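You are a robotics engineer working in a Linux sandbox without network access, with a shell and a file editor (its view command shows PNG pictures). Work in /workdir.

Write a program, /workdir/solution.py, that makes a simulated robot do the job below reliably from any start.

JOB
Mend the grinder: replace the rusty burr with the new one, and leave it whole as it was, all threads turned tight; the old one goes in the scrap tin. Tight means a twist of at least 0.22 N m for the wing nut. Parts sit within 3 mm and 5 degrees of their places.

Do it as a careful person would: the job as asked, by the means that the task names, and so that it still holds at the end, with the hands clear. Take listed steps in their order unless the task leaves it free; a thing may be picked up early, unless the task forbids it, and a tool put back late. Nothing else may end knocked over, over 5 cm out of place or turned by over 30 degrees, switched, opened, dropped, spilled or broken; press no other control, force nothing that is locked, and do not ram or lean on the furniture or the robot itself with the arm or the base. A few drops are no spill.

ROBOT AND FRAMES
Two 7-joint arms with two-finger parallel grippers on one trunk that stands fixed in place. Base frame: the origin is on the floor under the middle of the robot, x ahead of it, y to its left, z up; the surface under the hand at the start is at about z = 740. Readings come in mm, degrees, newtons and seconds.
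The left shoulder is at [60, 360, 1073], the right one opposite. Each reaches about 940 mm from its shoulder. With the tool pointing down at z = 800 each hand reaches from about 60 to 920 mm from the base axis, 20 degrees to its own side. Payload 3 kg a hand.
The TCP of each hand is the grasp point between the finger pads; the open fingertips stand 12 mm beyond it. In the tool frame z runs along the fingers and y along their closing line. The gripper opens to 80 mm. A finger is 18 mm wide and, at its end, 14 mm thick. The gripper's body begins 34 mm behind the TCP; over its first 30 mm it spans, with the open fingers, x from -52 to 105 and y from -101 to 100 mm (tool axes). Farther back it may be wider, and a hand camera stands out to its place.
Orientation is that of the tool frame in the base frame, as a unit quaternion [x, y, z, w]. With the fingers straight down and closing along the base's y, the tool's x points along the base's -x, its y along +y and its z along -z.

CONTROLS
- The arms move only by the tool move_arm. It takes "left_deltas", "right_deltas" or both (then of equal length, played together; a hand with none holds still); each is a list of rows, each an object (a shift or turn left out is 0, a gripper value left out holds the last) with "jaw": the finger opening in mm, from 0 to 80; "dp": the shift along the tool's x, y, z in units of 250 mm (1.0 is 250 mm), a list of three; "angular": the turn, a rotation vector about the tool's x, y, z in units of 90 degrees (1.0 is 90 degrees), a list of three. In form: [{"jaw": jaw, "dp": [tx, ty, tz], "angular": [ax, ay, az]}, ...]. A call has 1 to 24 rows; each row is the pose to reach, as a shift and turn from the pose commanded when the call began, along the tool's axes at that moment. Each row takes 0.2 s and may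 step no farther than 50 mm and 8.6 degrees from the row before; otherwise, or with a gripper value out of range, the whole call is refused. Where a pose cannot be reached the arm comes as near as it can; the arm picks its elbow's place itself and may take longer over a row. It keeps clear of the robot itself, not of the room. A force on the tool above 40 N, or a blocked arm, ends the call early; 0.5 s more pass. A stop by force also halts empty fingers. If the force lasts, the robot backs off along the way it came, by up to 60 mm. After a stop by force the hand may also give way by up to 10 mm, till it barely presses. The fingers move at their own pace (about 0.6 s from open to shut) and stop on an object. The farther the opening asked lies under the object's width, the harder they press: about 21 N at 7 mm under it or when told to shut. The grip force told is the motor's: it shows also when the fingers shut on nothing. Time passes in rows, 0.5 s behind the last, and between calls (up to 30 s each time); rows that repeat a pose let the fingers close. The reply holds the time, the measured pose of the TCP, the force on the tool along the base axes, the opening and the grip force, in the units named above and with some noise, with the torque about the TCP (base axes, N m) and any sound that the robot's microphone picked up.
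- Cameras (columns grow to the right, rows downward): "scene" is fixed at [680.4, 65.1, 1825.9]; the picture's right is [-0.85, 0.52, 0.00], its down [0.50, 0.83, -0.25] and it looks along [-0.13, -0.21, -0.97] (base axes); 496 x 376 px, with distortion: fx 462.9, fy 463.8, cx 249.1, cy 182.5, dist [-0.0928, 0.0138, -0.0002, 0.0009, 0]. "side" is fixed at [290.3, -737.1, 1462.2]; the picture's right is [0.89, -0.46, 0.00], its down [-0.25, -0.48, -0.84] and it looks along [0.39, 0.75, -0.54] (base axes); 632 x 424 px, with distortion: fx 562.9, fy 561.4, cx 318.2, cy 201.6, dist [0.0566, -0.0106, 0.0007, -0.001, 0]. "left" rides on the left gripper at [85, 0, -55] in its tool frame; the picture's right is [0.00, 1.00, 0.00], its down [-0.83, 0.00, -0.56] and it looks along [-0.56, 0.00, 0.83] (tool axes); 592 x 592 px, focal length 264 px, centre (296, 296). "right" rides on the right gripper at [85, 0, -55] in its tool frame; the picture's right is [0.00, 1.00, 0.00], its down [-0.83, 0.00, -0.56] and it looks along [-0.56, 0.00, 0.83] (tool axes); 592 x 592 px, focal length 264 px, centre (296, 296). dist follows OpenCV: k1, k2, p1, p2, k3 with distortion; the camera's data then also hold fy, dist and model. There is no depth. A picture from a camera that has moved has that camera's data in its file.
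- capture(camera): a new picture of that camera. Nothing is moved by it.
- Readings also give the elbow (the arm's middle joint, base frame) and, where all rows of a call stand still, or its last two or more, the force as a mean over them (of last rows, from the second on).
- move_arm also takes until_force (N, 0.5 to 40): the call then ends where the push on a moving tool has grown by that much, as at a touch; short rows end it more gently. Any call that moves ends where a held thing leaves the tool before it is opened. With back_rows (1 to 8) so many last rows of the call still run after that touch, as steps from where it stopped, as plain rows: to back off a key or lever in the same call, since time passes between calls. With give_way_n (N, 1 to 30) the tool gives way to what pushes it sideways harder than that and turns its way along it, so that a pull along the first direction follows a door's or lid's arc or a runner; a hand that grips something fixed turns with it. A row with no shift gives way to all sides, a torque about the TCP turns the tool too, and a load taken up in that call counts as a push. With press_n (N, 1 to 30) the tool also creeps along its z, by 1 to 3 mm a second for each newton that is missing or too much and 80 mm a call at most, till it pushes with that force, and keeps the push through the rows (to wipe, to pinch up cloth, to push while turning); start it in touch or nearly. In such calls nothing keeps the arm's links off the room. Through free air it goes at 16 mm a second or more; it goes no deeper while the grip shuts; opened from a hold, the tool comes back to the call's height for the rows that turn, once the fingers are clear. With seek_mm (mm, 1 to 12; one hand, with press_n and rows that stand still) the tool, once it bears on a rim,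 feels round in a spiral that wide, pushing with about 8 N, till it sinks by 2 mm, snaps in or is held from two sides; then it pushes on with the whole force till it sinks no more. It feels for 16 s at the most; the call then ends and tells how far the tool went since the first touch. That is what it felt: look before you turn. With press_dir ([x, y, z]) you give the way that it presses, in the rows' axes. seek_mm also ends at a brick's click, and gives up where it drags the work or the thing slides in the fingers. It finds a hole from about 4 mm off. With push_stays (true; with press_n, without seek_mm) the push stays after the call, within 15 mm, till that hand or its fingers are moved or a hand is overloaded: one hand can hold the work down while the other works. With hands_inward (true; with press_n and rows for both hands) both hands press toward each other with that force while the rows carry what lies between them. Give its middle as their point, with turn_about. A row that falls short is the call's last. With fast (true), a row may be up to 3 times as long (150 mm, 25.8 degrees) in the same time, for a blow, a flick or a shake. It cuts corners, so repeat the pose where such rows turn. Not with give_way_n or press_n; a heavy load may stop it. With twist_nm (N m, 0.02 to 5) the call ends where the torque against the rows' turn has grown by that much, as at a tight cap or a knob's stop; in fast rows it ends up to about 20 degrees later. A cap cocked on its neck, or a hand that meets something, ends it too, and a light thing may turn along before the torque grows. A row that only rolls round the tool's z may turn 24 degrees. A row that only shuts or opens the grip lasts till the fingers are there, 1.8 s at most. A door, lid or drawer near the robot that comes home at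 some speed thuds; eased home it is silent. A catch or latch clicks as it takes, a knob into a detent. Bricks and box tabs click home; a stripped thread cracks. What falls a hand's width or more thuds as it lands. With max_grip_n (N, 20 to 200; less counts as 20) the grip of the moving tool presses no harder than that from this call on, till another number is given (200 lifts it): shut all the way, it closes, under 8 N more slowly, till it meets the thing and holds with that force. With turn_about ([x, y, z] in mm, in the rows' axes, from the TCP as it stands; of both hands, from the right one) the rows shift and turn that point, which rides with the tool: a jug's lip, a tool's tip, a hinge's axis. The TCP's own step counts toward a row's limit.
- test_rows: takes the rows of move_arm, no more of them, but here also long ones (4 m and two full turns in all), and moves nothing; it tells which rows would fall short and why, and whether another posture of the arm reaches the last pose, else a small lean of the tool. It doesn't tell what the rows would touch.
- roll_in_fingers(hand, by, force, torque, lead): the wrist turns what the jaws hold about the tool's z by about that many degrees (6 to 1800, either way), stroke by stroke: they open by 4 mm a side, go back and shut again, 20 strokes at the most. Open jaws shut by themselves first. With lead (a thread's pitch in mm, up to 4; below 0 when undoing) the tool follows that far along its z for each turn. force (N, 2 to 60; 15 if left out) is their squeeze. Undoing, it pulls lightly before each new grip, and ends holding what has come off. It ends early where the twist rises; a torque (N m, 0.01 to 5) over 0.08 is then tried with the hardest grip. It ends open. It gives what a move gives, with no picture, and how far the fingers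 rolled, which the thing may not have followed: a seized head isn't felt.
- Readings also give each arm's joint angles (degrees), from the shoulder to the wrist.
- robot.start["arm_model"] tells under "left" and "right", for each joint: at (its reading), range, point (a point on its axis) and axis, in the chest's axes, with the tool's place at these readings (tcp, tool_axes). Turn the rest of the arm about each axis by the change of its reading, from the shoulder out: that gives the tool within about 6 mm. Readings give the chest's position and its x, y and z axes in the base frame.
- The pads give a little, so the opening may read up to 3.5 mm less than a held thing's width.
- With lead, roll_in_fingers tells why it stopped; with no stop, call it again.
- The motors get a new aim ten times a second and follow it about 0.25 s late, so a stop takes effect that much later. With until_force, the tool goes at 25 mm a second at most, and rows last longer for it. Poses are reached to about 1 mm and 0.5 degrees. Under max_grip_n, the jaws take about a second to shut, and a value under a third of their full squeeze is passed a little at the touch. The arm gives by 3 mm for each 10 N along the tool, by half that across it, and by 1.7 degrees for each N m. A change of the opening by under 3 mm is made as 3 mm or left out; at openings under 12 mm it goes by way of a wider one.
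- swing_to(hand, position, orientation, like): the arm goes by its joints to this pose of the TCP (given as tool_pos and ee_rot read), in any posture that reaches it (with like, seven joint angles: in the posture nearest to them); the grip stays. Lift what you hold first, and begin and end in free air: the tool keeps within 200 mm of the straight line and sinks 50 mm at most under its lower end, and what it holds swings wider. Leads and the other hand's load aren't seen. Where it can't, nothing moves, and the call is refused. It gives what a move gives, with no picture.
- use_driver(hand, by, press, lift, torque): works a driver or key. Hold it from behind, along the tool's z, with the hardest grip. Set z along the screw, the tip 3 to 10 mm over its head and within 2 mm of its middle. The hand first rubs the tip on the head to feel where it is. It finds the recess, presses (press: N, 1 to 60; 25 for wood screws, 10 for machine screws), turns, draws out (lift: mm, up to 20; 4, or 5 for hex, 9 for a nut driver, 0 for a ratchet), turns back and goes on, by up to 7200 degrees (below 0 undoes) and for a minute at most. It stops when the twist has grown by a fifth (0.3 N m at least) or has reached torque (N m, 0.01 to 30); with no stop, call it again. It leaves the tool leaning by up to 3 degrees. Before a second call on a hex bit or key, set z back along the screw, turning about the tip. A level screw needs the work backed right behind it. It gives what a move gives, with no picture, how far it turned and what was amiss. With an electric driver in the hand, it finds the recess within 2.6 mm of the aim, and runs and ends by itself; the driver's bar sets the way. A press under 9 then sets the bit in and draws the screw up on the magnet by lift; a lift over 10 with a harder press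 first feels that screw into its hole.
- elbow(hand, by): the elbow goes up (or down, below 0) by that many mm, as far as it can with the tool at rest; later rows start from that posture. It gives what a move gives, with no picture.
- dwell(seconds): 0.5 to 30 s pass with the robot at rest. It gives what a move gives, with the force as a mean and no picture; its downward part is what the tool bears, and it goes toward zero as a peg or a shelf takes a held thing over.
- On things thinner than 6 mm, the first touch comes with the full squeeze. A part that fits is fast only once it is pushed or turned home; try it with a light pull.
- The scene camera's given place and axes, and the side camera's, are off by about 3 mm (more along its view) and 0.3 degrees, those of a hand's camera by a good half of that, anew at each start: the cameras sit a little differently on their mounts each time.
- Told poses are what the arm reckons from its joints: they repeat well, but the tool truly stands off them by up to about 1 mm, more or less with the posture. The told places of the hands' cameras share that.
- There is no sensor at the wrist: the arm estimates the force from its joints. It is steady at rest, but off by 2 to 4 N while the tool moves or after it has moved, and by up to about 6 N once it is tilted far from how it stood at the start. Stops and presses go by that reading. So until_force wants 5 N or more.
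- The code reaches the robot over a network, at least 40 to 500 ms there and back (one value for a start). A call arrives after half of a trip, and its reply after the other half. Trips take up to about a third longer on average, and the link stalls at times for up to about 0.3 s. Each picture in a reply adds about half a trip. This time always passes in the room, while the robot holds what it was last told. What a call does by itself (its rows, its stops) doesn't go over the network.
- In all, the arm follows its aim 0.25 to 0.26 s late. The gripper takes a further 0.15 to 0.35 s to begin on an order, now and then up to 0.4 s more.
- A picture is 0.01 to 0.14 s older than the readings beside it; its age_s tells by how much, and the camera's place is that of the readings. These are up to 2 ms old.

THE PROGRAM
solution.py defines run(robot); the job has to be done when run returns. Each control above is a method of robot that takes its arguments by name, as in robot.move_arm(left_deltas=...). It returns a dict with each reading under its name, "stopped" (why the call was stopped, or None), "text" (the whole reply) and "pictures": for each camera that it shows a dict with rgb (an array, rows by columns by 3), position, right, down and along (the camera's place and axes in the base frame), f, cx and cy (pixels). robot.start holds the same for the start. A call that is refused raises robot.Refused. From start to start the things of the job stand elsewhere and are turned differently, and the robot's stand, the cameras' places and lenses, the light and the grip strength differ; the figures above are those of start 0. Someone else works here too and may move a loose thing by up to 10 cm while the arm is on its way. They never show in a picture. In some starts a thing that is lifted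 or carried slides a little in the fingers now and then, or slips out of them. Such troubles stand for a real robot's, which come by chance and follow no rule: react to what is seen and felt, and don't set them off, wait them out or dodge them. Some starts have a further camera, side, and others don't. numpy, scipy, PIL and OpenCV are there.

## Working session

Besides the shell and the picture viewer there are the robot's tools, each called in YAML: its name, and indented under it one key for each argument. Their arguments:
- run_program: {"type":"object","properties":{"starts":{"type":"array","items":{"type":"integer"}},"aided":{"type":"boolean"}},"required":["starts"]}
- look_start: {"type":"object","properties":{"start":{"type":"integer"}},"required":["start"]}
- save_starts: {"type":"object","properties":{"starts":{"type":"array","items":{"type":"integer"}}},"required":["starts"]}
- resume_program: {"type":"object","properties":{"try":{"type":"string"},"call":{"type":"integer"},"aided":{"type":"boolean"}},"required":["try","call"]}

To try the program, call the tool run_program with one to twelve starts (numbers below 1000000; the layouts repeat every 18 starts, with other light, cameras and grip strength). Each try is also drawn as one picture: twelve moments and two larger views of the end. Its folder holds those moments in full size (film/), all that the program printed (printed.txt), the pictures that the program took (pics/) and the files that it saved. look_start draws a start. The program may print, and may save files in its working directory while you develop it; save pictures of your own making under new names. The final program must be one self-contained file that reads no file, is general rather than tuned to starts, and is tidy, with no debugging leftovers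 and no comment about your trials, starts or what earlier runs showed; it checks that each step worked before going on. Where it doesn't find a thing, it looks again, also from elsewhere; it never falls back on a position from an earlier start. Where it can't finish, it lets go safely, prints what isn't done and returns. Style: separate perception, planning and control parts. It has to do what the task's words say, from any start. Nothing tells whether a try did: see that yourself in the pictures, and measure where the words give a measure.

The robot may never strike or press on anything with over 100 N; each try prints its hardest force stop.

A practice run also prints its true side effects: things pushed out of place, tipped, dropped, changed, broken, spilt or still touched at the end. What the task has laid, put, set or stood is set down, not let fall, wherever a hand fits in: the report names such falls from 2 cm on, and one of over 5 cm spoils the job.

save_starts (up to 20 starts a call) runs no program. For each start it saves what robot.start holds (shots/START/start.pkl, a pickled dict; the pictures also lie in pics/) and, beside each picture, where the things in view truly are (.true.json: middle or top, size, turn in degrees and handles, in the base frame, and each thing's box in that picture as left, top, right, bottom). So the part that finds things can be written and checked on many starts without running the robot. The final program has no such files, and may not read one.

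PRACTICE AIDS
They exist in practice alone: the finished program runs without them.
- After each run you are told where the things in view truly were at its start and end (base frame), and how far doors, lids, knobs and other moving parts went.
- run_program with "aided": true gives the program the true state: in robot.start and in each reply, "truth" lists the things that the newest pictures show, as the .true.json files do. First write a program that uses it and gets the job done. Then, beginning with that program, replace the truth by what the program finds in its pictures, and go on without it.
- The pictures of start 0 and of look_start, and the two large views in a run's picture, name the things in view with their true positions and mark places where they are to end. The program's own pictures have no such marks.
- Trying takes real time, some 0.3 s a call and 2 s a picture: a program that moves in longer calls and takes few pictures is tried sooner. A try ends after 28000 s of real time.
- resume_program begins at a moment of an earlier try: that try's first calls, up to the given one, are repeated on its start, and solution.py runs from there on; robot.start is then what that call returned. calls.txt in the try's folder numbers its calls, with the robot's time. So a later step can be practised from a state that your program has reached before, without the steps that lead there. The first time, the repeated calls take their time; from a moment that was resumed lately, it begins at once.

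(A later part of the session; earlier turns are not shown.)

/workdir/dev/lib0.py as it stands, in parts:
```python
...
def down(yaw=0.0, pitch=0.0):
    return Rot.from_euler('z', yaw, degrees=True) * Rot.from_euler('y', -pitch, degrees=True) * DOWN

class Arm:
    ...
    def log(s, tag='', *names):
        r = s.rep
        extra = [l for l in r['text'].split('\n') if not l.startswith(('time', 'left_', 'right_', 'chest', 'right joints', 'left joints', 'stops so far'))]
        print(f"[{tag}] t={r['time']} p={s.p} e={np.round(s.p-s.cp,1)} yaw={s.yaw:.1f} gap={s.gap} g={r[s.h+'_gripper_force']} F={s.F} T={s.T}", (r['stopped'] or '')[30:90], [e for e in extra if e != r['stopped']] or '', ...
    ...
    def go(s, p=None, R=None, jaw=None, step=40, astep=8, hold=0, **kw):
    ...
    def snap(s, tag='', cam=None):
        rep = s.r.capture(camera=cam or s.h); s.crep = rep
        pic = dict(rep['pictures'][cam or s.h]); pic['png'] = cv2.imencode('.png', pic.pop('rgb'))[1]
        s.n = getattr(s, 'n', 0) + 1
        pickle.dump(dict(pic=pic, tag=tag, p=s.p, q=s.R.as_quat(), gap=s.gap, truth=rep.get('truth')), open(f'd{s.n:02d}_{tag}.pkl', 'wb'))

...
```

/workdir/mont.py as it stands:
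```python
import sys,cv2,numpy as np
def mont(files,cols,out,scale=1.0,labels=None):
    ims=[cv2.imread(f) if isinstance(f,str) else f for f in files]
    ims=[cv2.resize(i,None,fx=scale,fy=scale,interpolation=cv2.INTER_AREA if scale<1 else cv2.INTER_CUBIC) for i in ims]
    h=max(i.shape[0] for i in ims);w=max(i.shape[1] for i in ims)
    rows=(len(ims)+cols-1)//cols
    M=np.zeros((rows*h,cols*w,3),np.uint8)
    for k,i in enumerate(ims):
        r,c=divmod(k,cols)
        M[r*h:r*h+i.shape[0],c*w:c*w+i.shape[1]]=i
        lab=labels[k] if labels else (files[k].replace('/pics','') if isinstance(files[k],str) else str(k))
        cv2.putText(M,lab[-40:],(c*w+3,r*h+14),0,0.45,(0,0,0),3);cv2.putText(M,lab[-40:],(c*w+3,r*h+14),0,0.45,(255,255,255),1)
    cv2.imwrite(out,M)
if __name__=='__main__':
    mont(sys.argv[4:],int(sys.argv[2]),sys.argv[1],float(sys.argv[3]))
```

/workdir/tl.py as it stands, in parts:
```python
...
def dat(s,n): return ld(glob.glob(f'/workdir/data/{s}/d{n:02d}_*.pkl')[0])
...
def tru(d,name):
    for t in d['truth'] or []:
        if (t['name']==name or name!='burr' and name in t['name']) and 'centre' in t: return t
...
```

View /workdir/v/a.png

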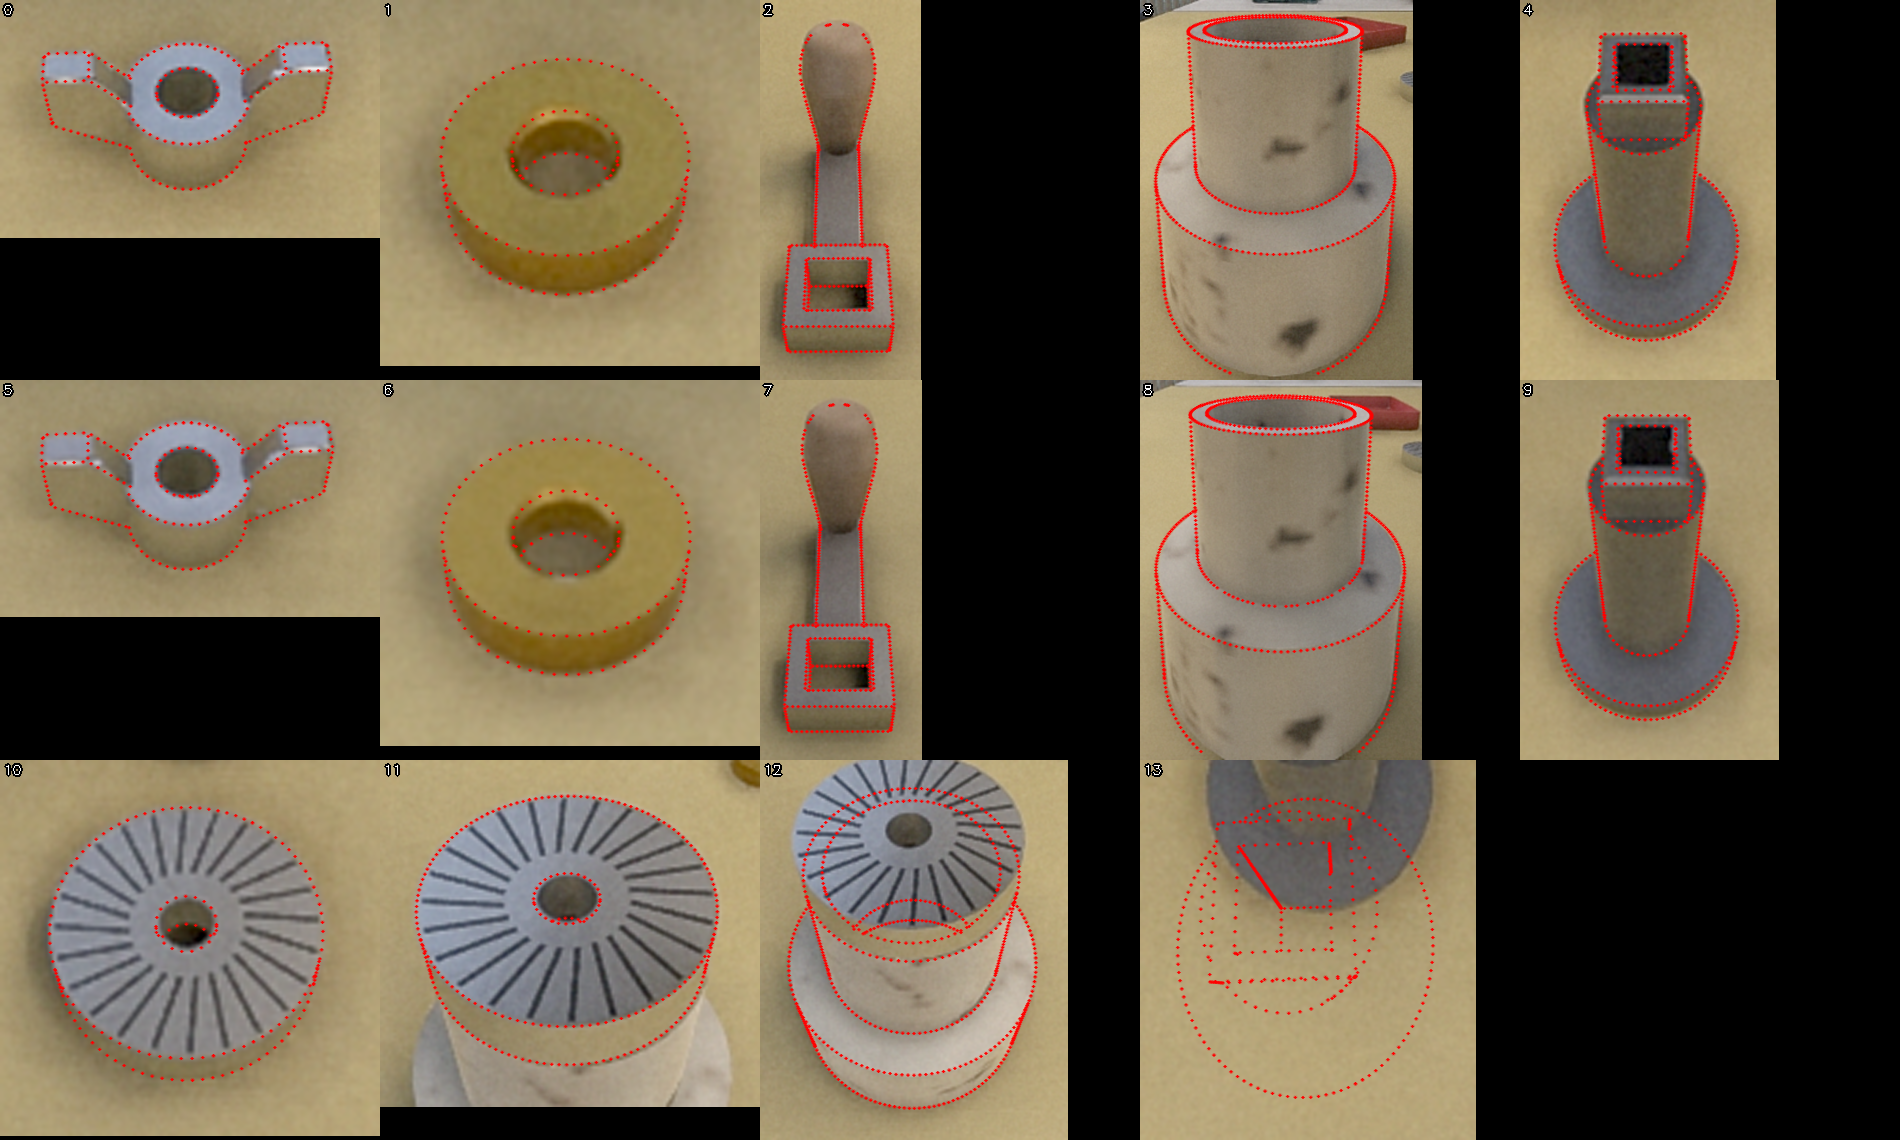

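```bash
cd /workdir; cat > dev/e10.py <<'E'
def run(robot):
    a = Arm(robot, 'right'); l = Arm(robot, 'left')
    l.go([430, 560, 1150], down(0)); l.log('left')
    a.go([520, -330, 1120], down(0), hold=2); a.snap('survey'); a.log()
    a.go([520, -80, 1120], down(0), jaw=20, hold=2); a.snap('survey'); a.log()
    a.go([500, 120, 1120], down(0), jaw=80, hold=2); a.snap('survey'); a.log()
    a.snap('scene', 'scene')
E
cat dev/lib0.py dev/e10.py > solution.py
```

```text
(no output)
```

run_program:
  starts: [18,19,20,21,22,23,24,25,26,27,28,29]
  aided: true

```text
start 18: the program ran to its end; ended at 10 s after 8 calls; force stops 0; side effects: none; picture: runs/012_start18/film.png
truly, at the start (base frame, mm): burr middle [617.0, -82.0, 746.0], turned 121.0 degrees; grinder runner middle [670.0, -190.0, 861.0], turned -90.0 degrees; grinder bell middle [670.0, -190.0, 841.0], turned -90.0 degrees; grinder crank middle [670.0, -223.0, 916.0], turned -90.0 degrees; brass bush middle [670.0, -190.0, 909.0], turned -90.0 degrees; wing nut middle [670.0, -190.0, 924.0], turned -90.0 degrees; scrap tin top [597.0, 129.0, 744.0], turned -57.0 degrees
truly, at the end (base frame, mm): burr middle [617.0, -82.0, 746.0], turned 121.0 degrees; grinder runner middle [670.0, -190.0, 861.0], turned -90.0 degrees; grinder bell middle [670.0, -190.0, 841.0], turned -90.0 degrees; grinder crank middle [670.0, -223.0, 916.0], turned -90.0 degrees; brass bush middle [670.0, -190.0, 909.0], turned -90.0 degrees; wing nut middle [670.0, -190.0, 924.0], turned -90.0 degrees; scrap tin top [597.0, 129.0, 744.0], turned -57.0 degrees; scrap tin middle [597.0, 129.0, 752.0], turned -57.0 degrees; folded teal t-shirt middle [522.0, 705.0, 771.0], turned -89.0 degrees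; folded teal t-shirt middle [525.0, 710.0, 750.0], turned -91.0 degrees
[left] t=3.0 p=[ 430.1  560.  1150.5] e=[0.1 0.  0.5] yaw=-0.0 gap=80.0 g=0.1 F=[ 0.7 -0.4 -0.1] T=[ 0.12 -0.14  0.06]   
[] t=4.5 p=[ 519.6 -330.4 1120.2] e=[-0.4 -0.4  0.2] yaw=0.1 gap=80.0 g=0.0 F=[-0.5  1.6 -0.6] T=[-0.19  0.11  0.09]   
[] t=7.2 p=[ 519.7  -80.2 1119.6] e=[-0.3 -0.2 -0.4] yaw=-0.1 gap=20.2 g=0.0 F=[0.3 0.6 0.5] T=[-0.05  0.04 -0.05]   
[] t=9.7 p=[ 500.4  119.3 1119.6] e=[ 0.4 -0.7 -0.4] yaw=-0.1 gap=79.8 g=0.0 F=[ 0.   0.6 -0.6] T=[ 0.03 -0.09  0.05]

start 19: the program ran to its end; ended at 10 s after 8 calls; force stops 0; side effects: none; picture: runs/012_start19/film.png
truly, at the start (base frame, mm): burr middle [673.0, -58.0, 746.0], turned -116.0 degrees; grinder runner middle [720.0, -190.0, 861.0], turned -90.0 degrees; grinder bell middle [720.0, -190.0, 841.0], turned -90.0 degrees; grinder crank middle [720.0, -223.0, 916.0], turned -90.0 degrees; brass bush middle [720.0, -190.0, 909.0], turned -90.0 degrees; wing nut middle [720.0, -190.0, 924.0], turned -90.0 degrees; scrap tin top [660.0, 108.0, 744.0], turned -93.0 degrees; scrap tin middle [660.0, 108.0, 752.0], turned -93.0 degrees
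truly, at the end (base frame, mm): burr middle [673.0, -58.0, 746.0], turned -116.0 degrees; grinder runner middle [720.0, -190.0, 861.0], turned -90.0 degrees; grinder bell middle [720.0, -190.0, 841.0], turned -90.0 degrees; grinder crank middle [720.0, -223.0, 916.0], turned -90.0 degrees; brass bush middle [720.0, -190.0, 909.0], turned -90.0 degrees; wing nut middle [720.0, -190.0, 924.0], turned -90.0 degrees; scrap tin top [660.0, 108.0, 744.0], turned -93.0 degrees; scrap tin middle [660.0, 108.0, 752.0], turned -93.0 degrees; folded teal t-shirt middle [572.0, 705.0, 771.0], turned -89.0 degrees; folded teal t-shirt middle [575.0, 709.0, 750.0], turned -91.0 degrees
[left] t=2.9 p=[ 429.8  560.3 1150. ] e=[-0.2  0.3  0. ] yaw=-0.0 gap=80.1 g=0.1 F=[ 0.  -0.4  0.8] T=[ 0.06 -0.03 -0.16]   
[] t=4.5 p=[ 519.7 -330.  1120.1] e=[-0.3  0.   0.1] yaw=-0.0 gap=80.1 g=0.0 F=[0.2 1.  0.8] T=[-0.3  -0.26 -0.09]   
[] t=7.2 p=[ 519.6  -80.1 1120.5] e=[-0.4 -0.1  0.5] yaw=-0.0 gap=19.6 g=0.0 F=[-1.8 -1.1  0.1] T=[-0.04 -0.26 -0.1 ]   
[] t=9.7 p=[ 499.8  119.8 1120.6] e=[-0.2 -0.2  0.6] yaw=-0.1 gap=80.1 g=0.0 F=[ 0.  -0.8 -0.4] T=[ 0.03 -0.34 -0.21]

start 20: the program ran to its end; ended at 10 s after 8 calls; force stops 0; side effects: none; picture: runs/012_start20/film.png
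truly, at the start (base frame, mm): burr middle [587.0, -51.0, 746.0], turned 151.0 degrees; grinder runner middle [670.0, -140.0, 861.0], turned -90.0 degrees; grinder bell middle [670.0, -140.0, 841.0], turned -90.0 degrees; grinder crank middle [670.0, -173.0, 916.0], turned -90.0 degrees; brass bush middle [670.0, -140.0, 909.0], turned -90.0 degrees; wing nut middle [670.0, -140.0, 924.0], turned -90.0 degrees; scrap tin top [721.0, 159.0, 744.0], turned -110.0 degrees
truly, at the end (base frame, mm): burr middle [587.0, -51.0, 746.0], turned 151.0 degrees; grinder runner middle [670.0, -140.0, 861.0], turned -90.0 degrees; grinder bell middle [670.0, -140.0, 841.0], turned -90.0 degrees; grinder crank middle [670.0, -173.0, 916.0], turned -90.0 degrees; brass bush middle [670.0, -140.0, 909.0], turned -90.0 degrees; wing nut middle [670.0, -140.0, 924.0], turned -90.0 degrees; scrap tin top [721.0, 159.0, 744.0], turned -110.0 degrees; folded teal t-shirt middle [522.0, 755.0, 771.0], turned -89.0 degrees; scrap tin middle [721.0, 159.0, 752.0], turned -110.0 degrees
[left] t=3.0 p=[ 430.6  560.8 1150.5] e=[0.6 0.8 0.5] yaw=-0.0 gap=80.0 g=0.0 F=[-0.2 -0.6 -0.1] T=[-0.12 -0.01  0.08]   
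[] t=4.6 p=[ 519.3 -329.8 1119.6] e=[-0.7  0.2 -0.4] yaw=-0.0 gap=80.0 g=0.1 F=[-2.9  0.1  1.2] T=[ 0.   -0.24 -0.03]   
[] t=7.1 p=[ 519.9  -79.6 1120.1] e=[-0.1  0.4  0.1] yaw=-0.2 gap=19.8 g=0.1 F=[-0.1  0.5  0.9] T=[-0.05 -0.06 -0.07]   
[] t=9.5 p=[ 499.7  120.4 1120.2] e=[-0.3  0.4  0.2] yaw=-0.0 gap=80.0 g=0.1 F=[-1.   1.7  1.7] T=[-0.11 -0.01 -0.01]

start 21: the program ran to its end; ended at 11 s after 8 calls; force stops 0; side effects: none; picture: runs/012_start21/film.png
truly, at the start (base frame, mm): burr middle [660.0, -1.0, 746.0], turned 137.0 degrees; grinder runner middle [670.0, -140.0, 861.0], turned -90.0 degrees; grinder bell middle [670.0, -140.0, 841.0], turned -90.0 degrees; grinder crank middle [670.0, -173.0, 916.0], turned -90.0 degrees; brass bush middle [670.0, -140.0, 909.0], turned -90.0 degrees; wing nut middle [670.0, -140.0, 924.0], turned -90.0 degrees; scrap tin top [669.0, 149.0, 744.0], turned -56.0 degrees; scrap tin middle [669.0, 149.0, 752.0], turned -56.0 degrees
truly, at the end (base frame, mm): burr middle [660.0, -1.0, 746.0], turned 137.0 degrees; grinder runner middle [670.0, -140.0, 861.0], turned -90.0 degrees; grinder bell middle [670.0, -140.0, 841.0], turned -90.0 degrees; grinder crank middle [670.0, -173.0, 916.0], turned -90.0 degrees; brass bush middle [670.0, -140.0, 909.0], turned -90.0 degrees; wing nut middle [670.0, -140.0, 924.0], turned -90.0 degrees; scrap tin top [669.0, 149.0, 744.0], turned -56.0 degrees; scrap tin middle [669.0, 149.0, 752.0], turned -56.0 degrees
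[left] t=3.0 p=[ 430.2  560.1 1150. ] e=[0.2 0.1 0. ] yaw=0.1 gap=80.0 g=0.2 F=[ 1.5 -0.7 -0.3] T=[0.11 0.   0.11]   
[] t=4.8 p=[ 519.8 -330.7 1120.3] e=[-0.2 -0.7  0.3] yaw=0.1 gap=80.0 g=0.0 F=[1.  0.1 0.1] T=[-0.16  0.22  0.09]   
[] t=7.5 p=[ 519.5  -80.2 1120.4] e=[-0.5 -0.2  0.4] yaw=-0.0 gap=20.2 g=0.0 F=[ 1.1 -0.3 -0.2] T=[-0.17  0.14  0.08]   
[] t=10.1 p=[ 500.1  119.7 1120.2] e=[ 0.1 -0.3  0.2] yaw=-0.2 gap=80.0 g=0.1 F=[ 0.6 -0.3  0.6] T=[-0.09  0.    0.01]

start 22: the program ran to its end; ended at 11 s after 8 calls; force stops 0; side effects: none; picture: runs/012_start22/film.png
truly, at the start (base frame, mm): burr middle [696.0, -278.0, 746.0], turned 20.0 degrees; grinder runner middle [720.0, -90.0, 861.0], turned -90.0 degrees; grinder bell middle [720.0, -90.0, 841.0], turned -90.0 degrees; grinder crank middle [720.0, -123.0, 916.0], turned -90.0 degrees; brass bush middle [720.0, -90.0, 909.0], turned -90.0 degrees; wing nut middle [720.0, -90.0, 924.0], turned -90.0 degrees; scrap tin top [600.0, 115.0, 744.0], turned 24.0 degrees; scrap tin middle [600.0, 115.0, 752.0], turned 24.0 degrees
truly, at the end (base frame, mm): burr middle [696.0, -278.0, 746.0], turned 20.0 degrees; grinder runner middle [720.0, -90.0, 861.0], turned -90.0 degrees; grinder bell middle [720.0, -90.0, 841.0], turned -90.0 degrees; grinder crank middle [720.0, -123.0, 916.0], turned -90.0 degrees; brass bush middle [720.0, -90.0, 909.0], turned -90.0 degrees; wing nut middle [720.0, -90.0, 924.0], turned -90.0 degrees; scrap tin top [600.0, 115.0, 744.0], turned 24.0 degrees; scrap tin middle [600.0, 115.0, 752.0], turned 24.0 degrees
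[left] t=2.9 p=[ 429.4  559.9 1149.4] e=[-0.6 -0.1 -0.6] yaw=-0.0 gap=79.9 g=0.0 F=[ 0.5 -1.  -0.3] T=[ 0.08 -0.07  0.13]   
[] t=4.2 p=[ 519.9 -330.3 1120. ] e=[-0.1 -0.3  0. ] yaw=0.2 gap=79.9 g=0.1 F=[ 0.6 -0.2 -0.1] T=[0.03 0.02 0.13]   
[] t=7.2 p=[ 520.4  -79.9 1120.4] e=[0.4 0.1 0.4] yaw=-0.1 gap=20.4 g=0.0 F=[ 0.4 -0.8  0.6] T=[ 0.01 -0.04  0.03]   
[] t=10.0 p=[ 500.2  120.1 1120.3] e=[0.2 0.1 0.3] yaw=-0.3 gap=79.5 g=0.1 F=[ 0.5 -0.1  0.6] T=[-0.08  0.06  0.11]

start 23: the program ran to its end; ended at 11 s after 8 calls; force stops 0; side effects: none; picture: runs/012_start23/film.png
truly, at the start (base frame, mm): burr middle [787.0, -151.0, 746.0], turned 124.0 degrees; grinder runner middle [670.0, -140.0, 861.0], turned -90.0 degrees; grinder bell middle [670.0, -140.0, 841.0], turned -90.0 degrees; grinder crank middle [670.0, -173.0, 916.0], turned -90.0 degrees; brass bush middle [670.0, -140.0, 909.0], turned -90.0 degrees; wing nut middle [670.0, -140.0, 924.0], turned -90.0 degrees; scrap tin top [746.0, 172.0, 744.0], turned -128.0 degrees; scrap tin middle [746.0, 172.0, 752.0], turned -128.0 degrees
truly, at the end (base frame, mm): burr middle [787.0, -151.0, 746.0], turned 124.0 degrees; grinder runner middle [670.0, -140.0, 861.0], turned -90.0 degrees; grinder bell middle [670.0, -140.0, 841.0], turned -90.0 degrees; grinder crank middle [670.0, -173.0, 916.0], turned -90.0 degrees; brass bush middle [670.0, -140.0, 909.0], turned -90.0 degrees; wing nut middle [670.0, -140.0, 924.0], turned -90.0 degrees; scrap tin top [746.0, 172.0, 744.0], turned -128.0 degrees
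[left] t=3.1 p=[ 429.7  559.9 1149.6] e=[-0.3 -0.1 -0.4] yaw=-0.0 gap=80.1 g=0.0 F=[ 3.  -0.4 -0.6] T=[ 0.17  0.03 -0.14]   
[] t=4.6 p=[ 520.3 -329.9 1120.1] e=[0.3 0.1 0.1] yaw=-0.0 gap=80.1 g=0.0 F=[ 0.2 -1.3 -1.5] T=[0.17 0.   0.18]   
[] t=7.5 p=[ 519.7  -79.7 1120.1] e=[-0.3  0.3  0.1] yaw=0.1 gap=19.9 g=0.0 F=[ 0.1  0.1 -0.1] T=[-0.12 -0.08  0.07]   
[] t=10.3 p=[ 499.6  119.8 1119.9] e=[-0.4 -0.2 -0.1] yaw=-0.1 gap=80.1 g=0.1 F=[ 0.  -0.2  0.2] T=[-0.02 -0.09 -0.02]

start 24: the program ran to its end; ended at 11 s after 8 calls; force stops 0; side effects: none; picture: runs/012_start24/film.png
truly, at the start (base frame, mm): burr middle [532.0, -215.0, 746.0], turned 25.0 degrees; grinder runner middle [670.0, -190.0, 861.0], turned -90.0 degrees; grinder bell middle [670.0, -190.0, 841.0], turned -90.0 degrees; grinder crank middle [670.0, -223.0, 916.0], turned -90.0 degrees; brass bush middle [670.0, -190.0, 909.0], turned -90.0 degrees; wing nut middle [670.0, -190.0, 924.0], turned -90.0 degrees; scrap tin top [776.0, 107.0, 744.0], turned -89.0 degrees
truly, at the end (base frame, mm): burr middle [532.0, -215.0, 746.0], turned 25.0 degrees; grinder runner middle [670.0, -190.0, 861.0], turned -90.0 degrees; grinder bell middle [670.0, -190.0, 841.0], turned -90.0 degrees; grinder crank middle [670.0, -223.0, 916.0], turned -90.0 degrees; brass bush middle [670.0, -190.0, 909.0], turned -90.0 degrees; wing nut middle [670.0, -190.0, 924.0], turned -90.0 degrees; scrap tin top [776.0, 107.0, 744.0], turned -89.0 degrees; folded teal t-shirt middle [522.0, 705.0, 771.0], turned -89.0 degrees; folded teal t-shirt middle [525.0, 709.0, 750.0], turned -91.0 degrees
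[left] t=3.6 p=[ 430.4  560.8 1149.5] e=[ 0.4  0.8 -0.5] yaw=-0.1 gap=79.9 g=0.1 F=[-2.4  0.9 -0.6] T=[-0.1  -0.27 -0.15]   
[] t=5.4 p=[ 519.9 -329.5 1120.1] e=[-0.1  0.5  0.1] yaw=-0.0 gap=79.9 g=0.0 F=[-0.4 -1.5 -0.7] T=[ 0.05 -0.08 -0.05]   
[] t=8.0 p=[ 519.4  -79.7 1120.3] e=[-0.6  0.3  0.3] yaw=-0.1 gap=19.7 g=0.1 F=[-0.5 -0.4  0.7] T=[ 0.05 -0.07  0.05]   
[] t=10.4 p=[ 499.8  120.  1120.2] e=[-0.2  0.   0.2] yaw=-0.0 gap=79.9 g=0.0 F=[-1.5 -0.5 -1.1] T=[ 0.09 -0.05 -0.03]

start 25: the program ran to its end; ended at 11 s after 8 calls; force stops 0; side effects: none; picture: runs/012_start25/film.png
truly, at the start (base frame, mm): burr middle [567.0, -90.0, 746.0], turned 137.0 degrees; grinder runner middle [720.0, -190.0, 861.0], turned -90.0 degrees; grinder bell middle [720.0, -190.0, 841.0], turned -90.0 degrees; grinder crank middle [720.0, -223.0, 916.0], turned -90.0 degrees; brass bush middle [720.0, -190.0, 909.0], turned -90.0 degrees; wing nut middle [720.0, -190.0, 924.0], turned -90.0 degrees; scrap tin top [677.0, 141.0, 744.0], turned -94.0 degrees; scrap tin middle [677.0, 141.0, 752.0], turned -94.0 degrees
truly, at the end (base frame, mm): burr middle [567.0, -90.0, 746.0], turned 137.0 degrees; grinder runner middle [720.0, -190.0, 861.0], turned -90.0 degrees; grinder bell middle [720.0, -190.0, 841.0], turned -90.0 degrees; grinder crank middle [720.0, -223.0, 916.0], turned -90.0 degrees; brass bush middle [720.0, -190.0, 909.0], turned -90.0 degrees; wing nut middle [720.0, -190.0, 924.0], turned -90.0 degrees; scrap tin top [677.0, 141.0, 744.0], turned -94.0 degrees; scrap tin middle [677.0, 141.0, 752.0], turned -94.0 degrees; folded teal t-shirt middle [572.0, 705.0, 771.0], turned -89.0 degrees
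[left] t=3.1 p=[ 429.7  560.3 1150.3] e=[-0.3  0.3  0.3] yaw=-0.1 gap=80.0 g=0.1 F=[-0.2 -0.8 -1. ] T=[-0.04  0.08  0.02]   
[] t=4.6 p=[ 519.6 -329.9 1119.9] e=[-0.4  0.1 -0.1] yaw=-0.1 gap=80.0 g=0.0 F=[-0.6  0.7  1. ] T=[-0.06 -0.09  0.  ]   
[] t=7.5 p=[ 520.2  -80.1 1120.1] e=[ 0.2 -0.1  0.1] yaw=0.1 gap=19.8 g=0.1 F=[-0.2  1.   0.7] T=[-0.04 -0.03  0.04]   
[] t=10.2 p=[ 499.4  120.1 1119.9] e=[-0.6  0.1 -0.1] yaw=-0.1 gap=80.0 g=0.0 F=[-1.1  0.2  0.2] T=[ 0.06 -0.24 -0.06]

start 26: the program ran to its end; ended at 10 s after 8 calls; force stops 0; side effects: none; picture: runs/012_start26/film.png
truly, at the start (base frame, mm): burr middle [626.0, -137.0, 746.0], turned 144.0 degrees; grinder runner middle [720.0, 10.0, 861.0], turned -90.0 degrees; grinder bell middle [720.0, 10.0, 841.0], turned -90.0 degrees; grinder crank middle [720.0, -23.0, 916.0], turned -90.0 degrees; brass bush middle [720.0, 10.0, 909.0], turned -90.0 degrees; wing nut middle [720.0, 10.0, 924.0], turned -90.0 degrees; scrap tin top [661.0, 217.0, 744.0], turned -109.0 degrees; scrap tin middle [661.0, 217.0, 752.0], turned -109.0 degrees
truly, at the end (base frame, mm): burr middle [626.0, -137.0, 746.0], turned 144.0 degrees; grinder runner middle [720.0, 10.0, 861.0], turned -90.0 degrees; grinder bell middle [720.0, 10.0, 841.0], turned -90.0 degrees; grinder crank middle [720.0, -23.0, 916.0], turned -90.0 degrees; brass bush middle [720.0, 10.0, 909.0], turned -90.0 degrees; wing nut middle [720.0, 10.0, 924.0], turned -90.0 degrees; scrap tin top [661.0, 217.0, 744.0], turned -109.0 degrees; scrap tin middle [661.0, 217.0, 752.0], turned -109.0 degrees
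[left] t=3.0 p=[ 430.4  559.1 1150.1] e=[ 0.4 -0.9  0.1] yaw=-0.0 gap=80.1 g=0.2 F=[ 0.1 -0.5 -0.9] T=[ 0.04 -0.02 -0.02]   
[] t=4.8 p=[ 519.4 -330.4 1120. ] e=[-0.6 -0.4  0. ] yaw=-0.0 gap=80.1 g=0.0 F=[ 0.3 -0.1 -0.7] T=[ 0.02  0.11 -0.08]   
[] t=7.3 p=[ 519.5  -79.9 1119.2] e=[-0.5  0.1 -0.8] yaw=-0.0 gap=19.5 g=0.0 F=[-1.1 -1.   0.2] T=[ 0.18 -0.15 -0.08]   
[] t=9.7 p=[ 499.5  119.7 1119.4] e=[-0.5 -0.3 -0.6] yaw=-0.0 gap=80.1 g=0.0 F=[ 0.1  0.  -0.1] T=[0.11 0.03 0.08]

start 27: the program ran to its end; ended at 12 s after 8 calls; force stops 0; side effects: none; picture: runs/012_start27/film.png
truly, at the start (base frame, mm): burr middle [748.0, 0.0, 746.0], turned -33.0 degrees; grinder runner middle [770.0, -140.0, 861.0], turned -90.0 degrees; grinder bell middle [770.0, -140.0, 841.0], turned -90.0 degrees; grinder crank middle [770.0, -173.0, 916.0], turned -90.0 degrees; brass bush middle [770.0, -140.0, 909.0], turned -90.0 degrees; wing nut middle [770.0, -140.0, 924.0], turned -90.0 degrees; scrap tin top [759.0, 181.0, 744.0], turned -80.0 degrees
truly, at the end (base frame, mm): burr middle [748.0, 0.0, 746.0], turned -33.0 degrees; grinder runner middle [770.0, -140.0, 861.0], turned -90.0 degrees; grinder bell middle [770.0, -140.0, 841.0], turned -90.0 degrees; grinder crank middle [770.0, -173.0, 916.0], turned -90.0 degrees; brass bush middle [770.0, -140.0, 909.0], turned -90.0 degrees; wing nut middle [770.0, -140.0, 924.0], turned -90.0 degrees; scrap tin top [759.0, 181.0, 744.0], turned -80.0 degrees
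[left] t=3.1 p=[ 429.3  559.8 1150. ] e=[-0.7 -0.2  0. ] yaw=-0.0 gap=80.0 g=0.0 F=[0.1 0.5 0.7] T=[-0.08 -0.1   0.  ]   
[] t=5.2 p=[ 519.8 -329.9 1120.3] e=[-0.2  0.1  0.3] yaw=-0.0 gap=80.0 g=0.1 F=[ 2.3  0.5 -0.1] T=[-0.05  0.37 -0.08]   
[] t=8.3 p=[ 520.   -79.6 1120.1] e=[0.  0.4 0.1] yaw=-0.1 gap=20.1 g=0.1 F=[0.2 0.1 0. ] T=[-0.15 -0.02 -0.09]   
[] t=11.2 p=[ 499.8  119.8 1119.9] e=[-0.2 -0.2 -0.1] yaw=0.2 gap=80.0 g=0.1 F=[ 0.  -0.8  0.8] T=[ 0.14  0.12 -0.22]

start 28: the program ran to its end; ended at 14 s after 8 calls; force stops 0; side effects: none; picture: runs/012_start28/film.png
truly, at the start (base frame, mm): burr middle [806.0, -142.0, 746.0], turned -36.0 degrees; grinder runner middle [720.0, -190.0, 861.0], turned -90.0 degrees; grinder bell middle [720.0, -190.0, 841.0], turned -90.0 degrees; grinder crank middle [720.0, -223.0, 916.0], turned -90.0 degrees; brass bush middle [720.0, -190.0, 909.0], turned -90.0 degrees; wing nut middle [720.0, -190.0, 924.0], turned -90.0 degrees; scrap tin top [755.0, 93.0, 744.0], turned -80.0 degrees
truly, at the end (base frame, mm): burr middle [806.0, -142.0, 746.0], turned -36.0 degrees; grinder runner middle [720.0, -190.0, 861.0], turned -90.0 degrees; grinder bell middle [720.0, -190.0, 841.0], turned -90.0 degrees; grinder crank middle [720.0, -223.0, 916.0], turned -90.0 degrees; brass bush middle [720.0, -190.0, 909.0], turned -90.0 degrees; wing nut middle [720.0, -190.0, 924.0], turned -90.0 degrees; scrap tin top [755.0, 93.0, 744.0], turned -80.0 degrees; folded teal t-shirt middle [572.0, 705.0, 771.0], turned -89.0 degrees
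[left] t=4.1 p=[ 429.6  559.3 1150.4] e=[-0.4 -0.7  0.4] yaw=-0.0 gap=79.9 g=0.0 F=[-0.1 -0.6 -1.4] T=[0.05 0.08 0.03]   
[] t=6.2 p=[ 519.2 -330.2 1120. ] e=[-0.8 -0.2  0. ] yaw=0.1 gap=79.9 g=0.1 F=[-1.5  0.9 -0.4] T=[-0.02 -0.12  0.09]   
[] t=9.5 p=[ 520.   -79.7 1120.5] e=[0.  0.3 0.5] yaw=-0.1 gap=19.7 g=0.0 F=[ 0.6  0.6 -0.5] T=[0.02 0.11 0.1 ]   
[] t=12.6 p=[ 500.3  120.2 1120.4] e=[0.3 0.2 0.4] yaw=-0.2 gap=79.9 g=0.1 F=[ 1.9 -1.4 -0.7] T=[0.35 0.07 0.01]

start 29: the program ran to its end; ended at 12 s after 8 calls; force stops 0; side effects: none; picture: runs/012_start29/film.png
truly, at the start (base frame, mm): burr middle [611.0, -137.0, 746.0], turned -69.0 degrees; grinder runner middle [820.0, -140.0, 861.0], turned -90.0 degrees; grinder bell middle [820.0, -140.0, 841.0], turned -90.0 degrees; grinder crank middle [820.0, -173.0, 916.0], turned -90.0 degrees; brass bush middle [820.0, -140.0, 909.0], turned -90.0 degrees; wing nut middle [820.0, -140.0, 924.0], turned -90.0 degrees; scrap tin top [756.0, -2.0, 744.0], turned -169.0 degrees
truly, at the end (base frame, mm): burr middle [611.0, -137.0, 746.0], turned -69.0 degrees; grinder runner middle [820.0, -140.0, 861.0], turned -90.0 degrees; grinder bell middle [820.0, -140.0, 841.0], turned -90.0 degrees; grinder crank middle [820.0, -173.0, 916.0], turned -90.0 degrees; brass bush middle [820.0, -140.0, 909.0], turned -90.0 degrees; wing nut middle [820.0, -140.0, 924.0], turned -90.0 degrees; scrap tin top [756.0, -2.0, 744.0], turned -169.0 degrees
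[left] t=3.7 p=[ 430.7  559.  1150.4] e=[ 0.7 -1.   0.4] yaw=-0.0 gap=79.9 g=0.0 F=[0.3 0.3 1. ] T=[-0.04  0.18  0.04]   
[] t=5.4 p=[ 519.6 -330.5 1120.2] e=[-0.4 -0.5  0.2] yaw=0.1 gap=79.9 g=0.1 F=[ 0.4 -0.8  1.5] T=[0.37 0.06 0.11]   
[] t=8.4 p=[ 520.4  -80.  1119.9] e=[ 0.4  0.  -0.1] yaw=-0.2 gap=19.7 g=0.0 F=[ 2.9 -0.2 -0.8] T=[0.07 0.34 0.16]   
[] t=11.2 p=[ 500.6  120.1 1120.5] e=[0.6 0.1 0.5] yaw=0.1 gap=79.7 g=0.1 F=[ 1.1 -0.2  2.5] T=[0.18 0.08 0.22]
```

```bash
cd /workdir; for s in $(seq 18 29); do mkdir -p data/$s; cp runs/012_start$s/d*.pkl data/$s/; done; sed -i 's/; [al].log([^)]*)//' dev/e10.py; cat dev/lib0.py dev/e10.py > solution.py
```

```text
(no output)
```

run_program:
  starts: [30,31,32,33,34,35]
  aided: true

```text
start 30: the program ran to its end; ended at 11 s after 8 calls; force stops 0; side effects: none; picture: runs/013_start30/film.png
truly, at the start (base frame, mm): burr middle [607.0, -71.0, 746.0], turned 165.0 degrees; grinder runner middle [670.0, -190.0, 861.0], turned -90.0 degrees; grinder bell middle [670.0, -190.0, 841.0], turned -90.0 degrees; grinder crank middle [670.0, -223.0, 916.0], turned -90.0 degrees; brass bush middle [670.0, -190.0, 909.0], turned -90.0 degrees; wing nut middle [670.0, -190.0, 924.0], turned -90.0 degrees; scrap tin top [775.0, 82.0, 744.0], turned -65.0 degrees
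truly, at the end (base frame, mm): burr middle [607.0, -71.0, 746.0], turned 165.0 degrees; grinder runner middle [670.0, -190.0, 861.0], turned -90.0 degrees; grinder bell middle [670.0, -190.0, 841.0], turned -90.0 degrees; grinder crank middle [670.0, -223.0, 916.0], turned -90.0 degrees; brass bush middle [670.0, -190.0, 909.0], turned -90.0 degrees; wing nut middle [670.0, -190.0, 924.0], turned -90.0 degrees; scrap tin top [775.0, 82.0, 744.0], turned -65.0 degrees; folded teal t-shirt middle [522.0, 705.0, 771.0], turned -89.0 degrees; folded teal t-shirt middle [525.0, 709.0, 750.0], turned -91.0 degrees

start 31: the program ran to its end; ended at 11 s after 8 calls; force stops 0; side effects: none; picture: runs/013_start31/film.png
truly, at the start (base frame, mm): burr middle [770.0, -169.0, 746.0], turned 23.0 degrees; grinder runner middle [770.0, -40.0, 861.0], turned -90.0 degrees; grinder bell middle [770.0, -40.0, 841.0], turned -90.0 degrees; grinder crank middle [770.0, -73.0, 916.0], turned -90.0 degrees; brass bush middle [770.0, -40.0, 909.0], turned -90.0 degrees; wing nut middle [770.0, -40.0, 924.0], turned -90.0 degrees; scrap tin top [631.0, 192.0, 744.0], turned -120.0 degrees; scrap tin middle [631.0, 192.0, 752.0], turned -120.0 degrees
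truly, at the end (base frame, mm): burr middle [770.0, -169.0, 746.0], turned 23.0 degrees; grinder runner middle [770.0, -40.0, 861.0], turned -90.0 degrees; grinder bell middle [770.0, -40.0, 841.0], turned -90.0 degrees; grinder crank middle [770.0, -73.0, 916.0], turned -90.0 degrees; brass bush middle [770.0, -40.0, 909.0], turned -90.0 degrees; wing nut middle [770.0, -40.0, 924.0], turned -90.0 degrees; scrap tin top [631.0, 192.0, 744.0], turned -120.0 degrees; scrap tin middle [631.0, 192.0, 752.0], turned -120.0 degrees

start 32: the program ran to its end; ended at 11 s after 8 calls; force stops 0; side effects: none; picture: runs/013_start32/film.png
truly, at the start (base frame, mm): burr middle [585.0, 32.0, 746.0], turned -63.0 degrees; grinder runner middle [670.0, -140.0, 861.0], turned -90.0 degrees; grinder bell middle [670.0, -140.0, 841.0], turned -90.0 degrees; grinder crank middle [670.0, -173.0, 916.0], turned -90.0 degrees; brass bush middle [670.0, -140.0, 909.0], turned -90.0 degrees; wing nut middle [670.0, -140.0, 924.0], turned -90.0 degrees; scrap tin top [721.0, 58.0, 744.0], turned -82.0 degrees
truly, at the end (base frame, mm): burr middle [585.0, 32.0, 746.0], turned -63.0 degrees; grinder runner middle [670.0, -140.0, 861.0], turned -90.0 degrees; grinder bell middle [670.0, -140.0, 841.0], turned -90.0 degrees; grinder crank middle [670.0, -173.0, 916.0], turned -90.0 degrees; brass bush middle [670.0, -140.0, 909.0], turned -90.0 degrees; wing nut middle [670.0, -140.0, 924.0], turned -90.0 degrees; scrap tin top [721.0, 58.0, 744.0], turned -82.0 degrees; folded teal t-shirt middle [522.0, 755.0, 771.0], turned -89.0 degrees; scrap tin middle [721.0, 58.0, 752.0], turned -82.0 degrees

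start 33: the program ran to its end; ended at 10 s after 8 calls; force stops 0; side effects: none; picture: runs/013_start33/film.png
truly, at the start (base frame, mm): burr middle [651.0, -131.0, 746.0], turned 151.0 degrees; grinder runner middle [720.0, 10.0, 861.0], turned -90.0 degrees; grinder bell middle [720.0, 10.0, 841.0], turned -90.0 degrees; grinder crank middle [720.0, -23.0, 916.0], turned -90.0 degrees; brass bush middle [720.0, 10.0, 909.0], turned -90.0 degrees; wing nut middle [720.0, 10.0, 924.0], turned -90.0 degrees; scrap tin top [645.0, 279.0, 744.0], turned -102.0 degrees; scrap tin middle [645.0, 279.0, 752.0], turned -102.0 degrees
truly, at the end (base frame, mm): burr middle [651.0, -131.0, 746.0], turned 151.0 degrees; grinder runner middle [720.0, 10.0, 861.0], turned -90.0 degrees; grinder bell middle [720.0, 10.0, 841.0], turned -90.0 degrees; grinder crank middle [720.0, -23.0, 916.0], turned -90.0 degrees; brass bush middle [720.0, 10.0, 909.0], turned -90.0 degrees; wing nut middle [720.0, 10.0, 924.0], turned -90.0 degrees; scrap tin top [645.0, 279.0, 744.0], turned -102.0 degrees; scrap tin middle [645.0, 279.0, 752.0], turned -102.0 degrees

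start 34: the program ran to its end; ended at 11 s after 8 calls; force stops 0; side effects: none; picture: runs/013_start34/film.png
truly, at the start (base frame, mm): burr middle [515.0, -106.0, 746.0], turned 60.0 degrees; grinder runner middle [670.0, -240.0, 861.0], turned -90.0 degrees; grinder bell middle [670.0, -240.0, 841.0], turned -90.0 degrees; grinder crank middle [670.0, -273.0, 916.0], turned -90.0 degrees; brass bush middle [670.0, -240.0, 909.0], turned -90.0 degrees; wing nut middle [670.0, -240.0, 924.0], turned -90.0 degrees; scrap tin top [642.0, -86.0, 744.0], turned 80.0 degrees; scrap tin middle [642.0, -86.0, 752.0], turned 80.0 degrees
truly, at the end (base frame, mm): burr middle [515.0, -106.0, 746.0], turned 60.0 degrees; grinder runner middle [670.0, -240.0, 861.0], turned -90.0 degrees; grinder bell middle [670.0, -240.0, 841.0], turned -90.0 degrees; grinder crank middle [670.0, -273.0, 916.0], turned -90.0 degrees; brass bush middle [670.0, -240.0, 909.0], turned -90.0 degrees; wing nut middle [670.0, -240.0, 924.0], turned -90.0 degrees; scrap tin top [642.0, -86.0, 744.0], turned 80.0 degrees; folded teal t-shirt middle [522.0, 655.0, 771.0], turned -89.0 degrees; folded teal t-shirt middle [525.0, 659.0, 750.0], turned -91.0 degrees; scrap tin middle [642.0, -86.0, 752.0], turned 80.0 degrees

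start 35: the program ran to its end; ended at 10 s after 8 calls; force stops 0; side effects: none; picture: runs/013_start35/film.png
truly, at the start (base frame, mm): burr middle [505.0, -162.0, 746.0], turned -54.0 degrees; grinder runner middle [670.0, -190.0, 861.0], turned -90.0 degrees; grinder bell middle [670.0, -190.0, 841.0], turned -90.0 degrees; grinder crank middle [670.0, -223.0, 916.0], turned -90.0 degrees; brass bush middle [670.0, -190.0, 909.0], turned -90.0 degrees; wing nut middle [670.0, -190.0, 924.0], turned -90.0 degrees; scrap tin top [681.0, 18.0, 744.0], turned -179.0 degrees
truly, at the end (base frame, mm): burr middle [505.0, -162.0, 746.0], turned -54.0 degrees; grinder runner middle [670.0, -190.0, 861.0], turned -90.0 degrees; grinder bell middle [670.0, -190.0, 841.0], turned -90.0 degrees; grinder crank middle [670.0, -223.0, 916.0], turned -90.0 degrees; brass bush middle [670.0, -190.0, 909.0], turned -90.0 degrees; wing nut middle [670.0, -190.0, 924.0], turned -90.0 degrees; scrap tin top [681.0, 18.0, 744.0], turned -179.0 degrees; folded teal t-shirt middle [522.0, 705.0, 771.0], turned -89.0 degrees; scrap tin middle [681.0, 18.0, 752.0], turned -179.0 degrees; folded teal t-shirt middle [525.0, 710.0, 750.0], turned -91.0 degrees
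```

```bash
cd /workdir; for s in $(seq 30 35); do mkdir -p data/$s; cp runs/013_start$s/d*.pkl data/$s/; done; python3 - <<'E'
from tl import *
ims=[dat(s,2)['pic']['rgb'][::-1,::-1,::-1][70:480].copy() for s in range(18,36)]
mont(ims,5,'v/a.png',0.6,[str(s) for s in range(18,36)])
for s in range(18,36): print(s,[ (t['centre'],t['yaw'],t['size']) for t in [tru(dat(s,n),'leaflet') for n in (1,2,3,4)] if t][:1],end=' ')
E
```

```text
18 [] 19 [] 20 [] 21 [] 22 [] 23 [] 24 [] 25 [] 26 [] 27 [] 28 [] 29 [] 30 [] 31 [] 32 [] 33 [] 34 [] 35 [] 
```

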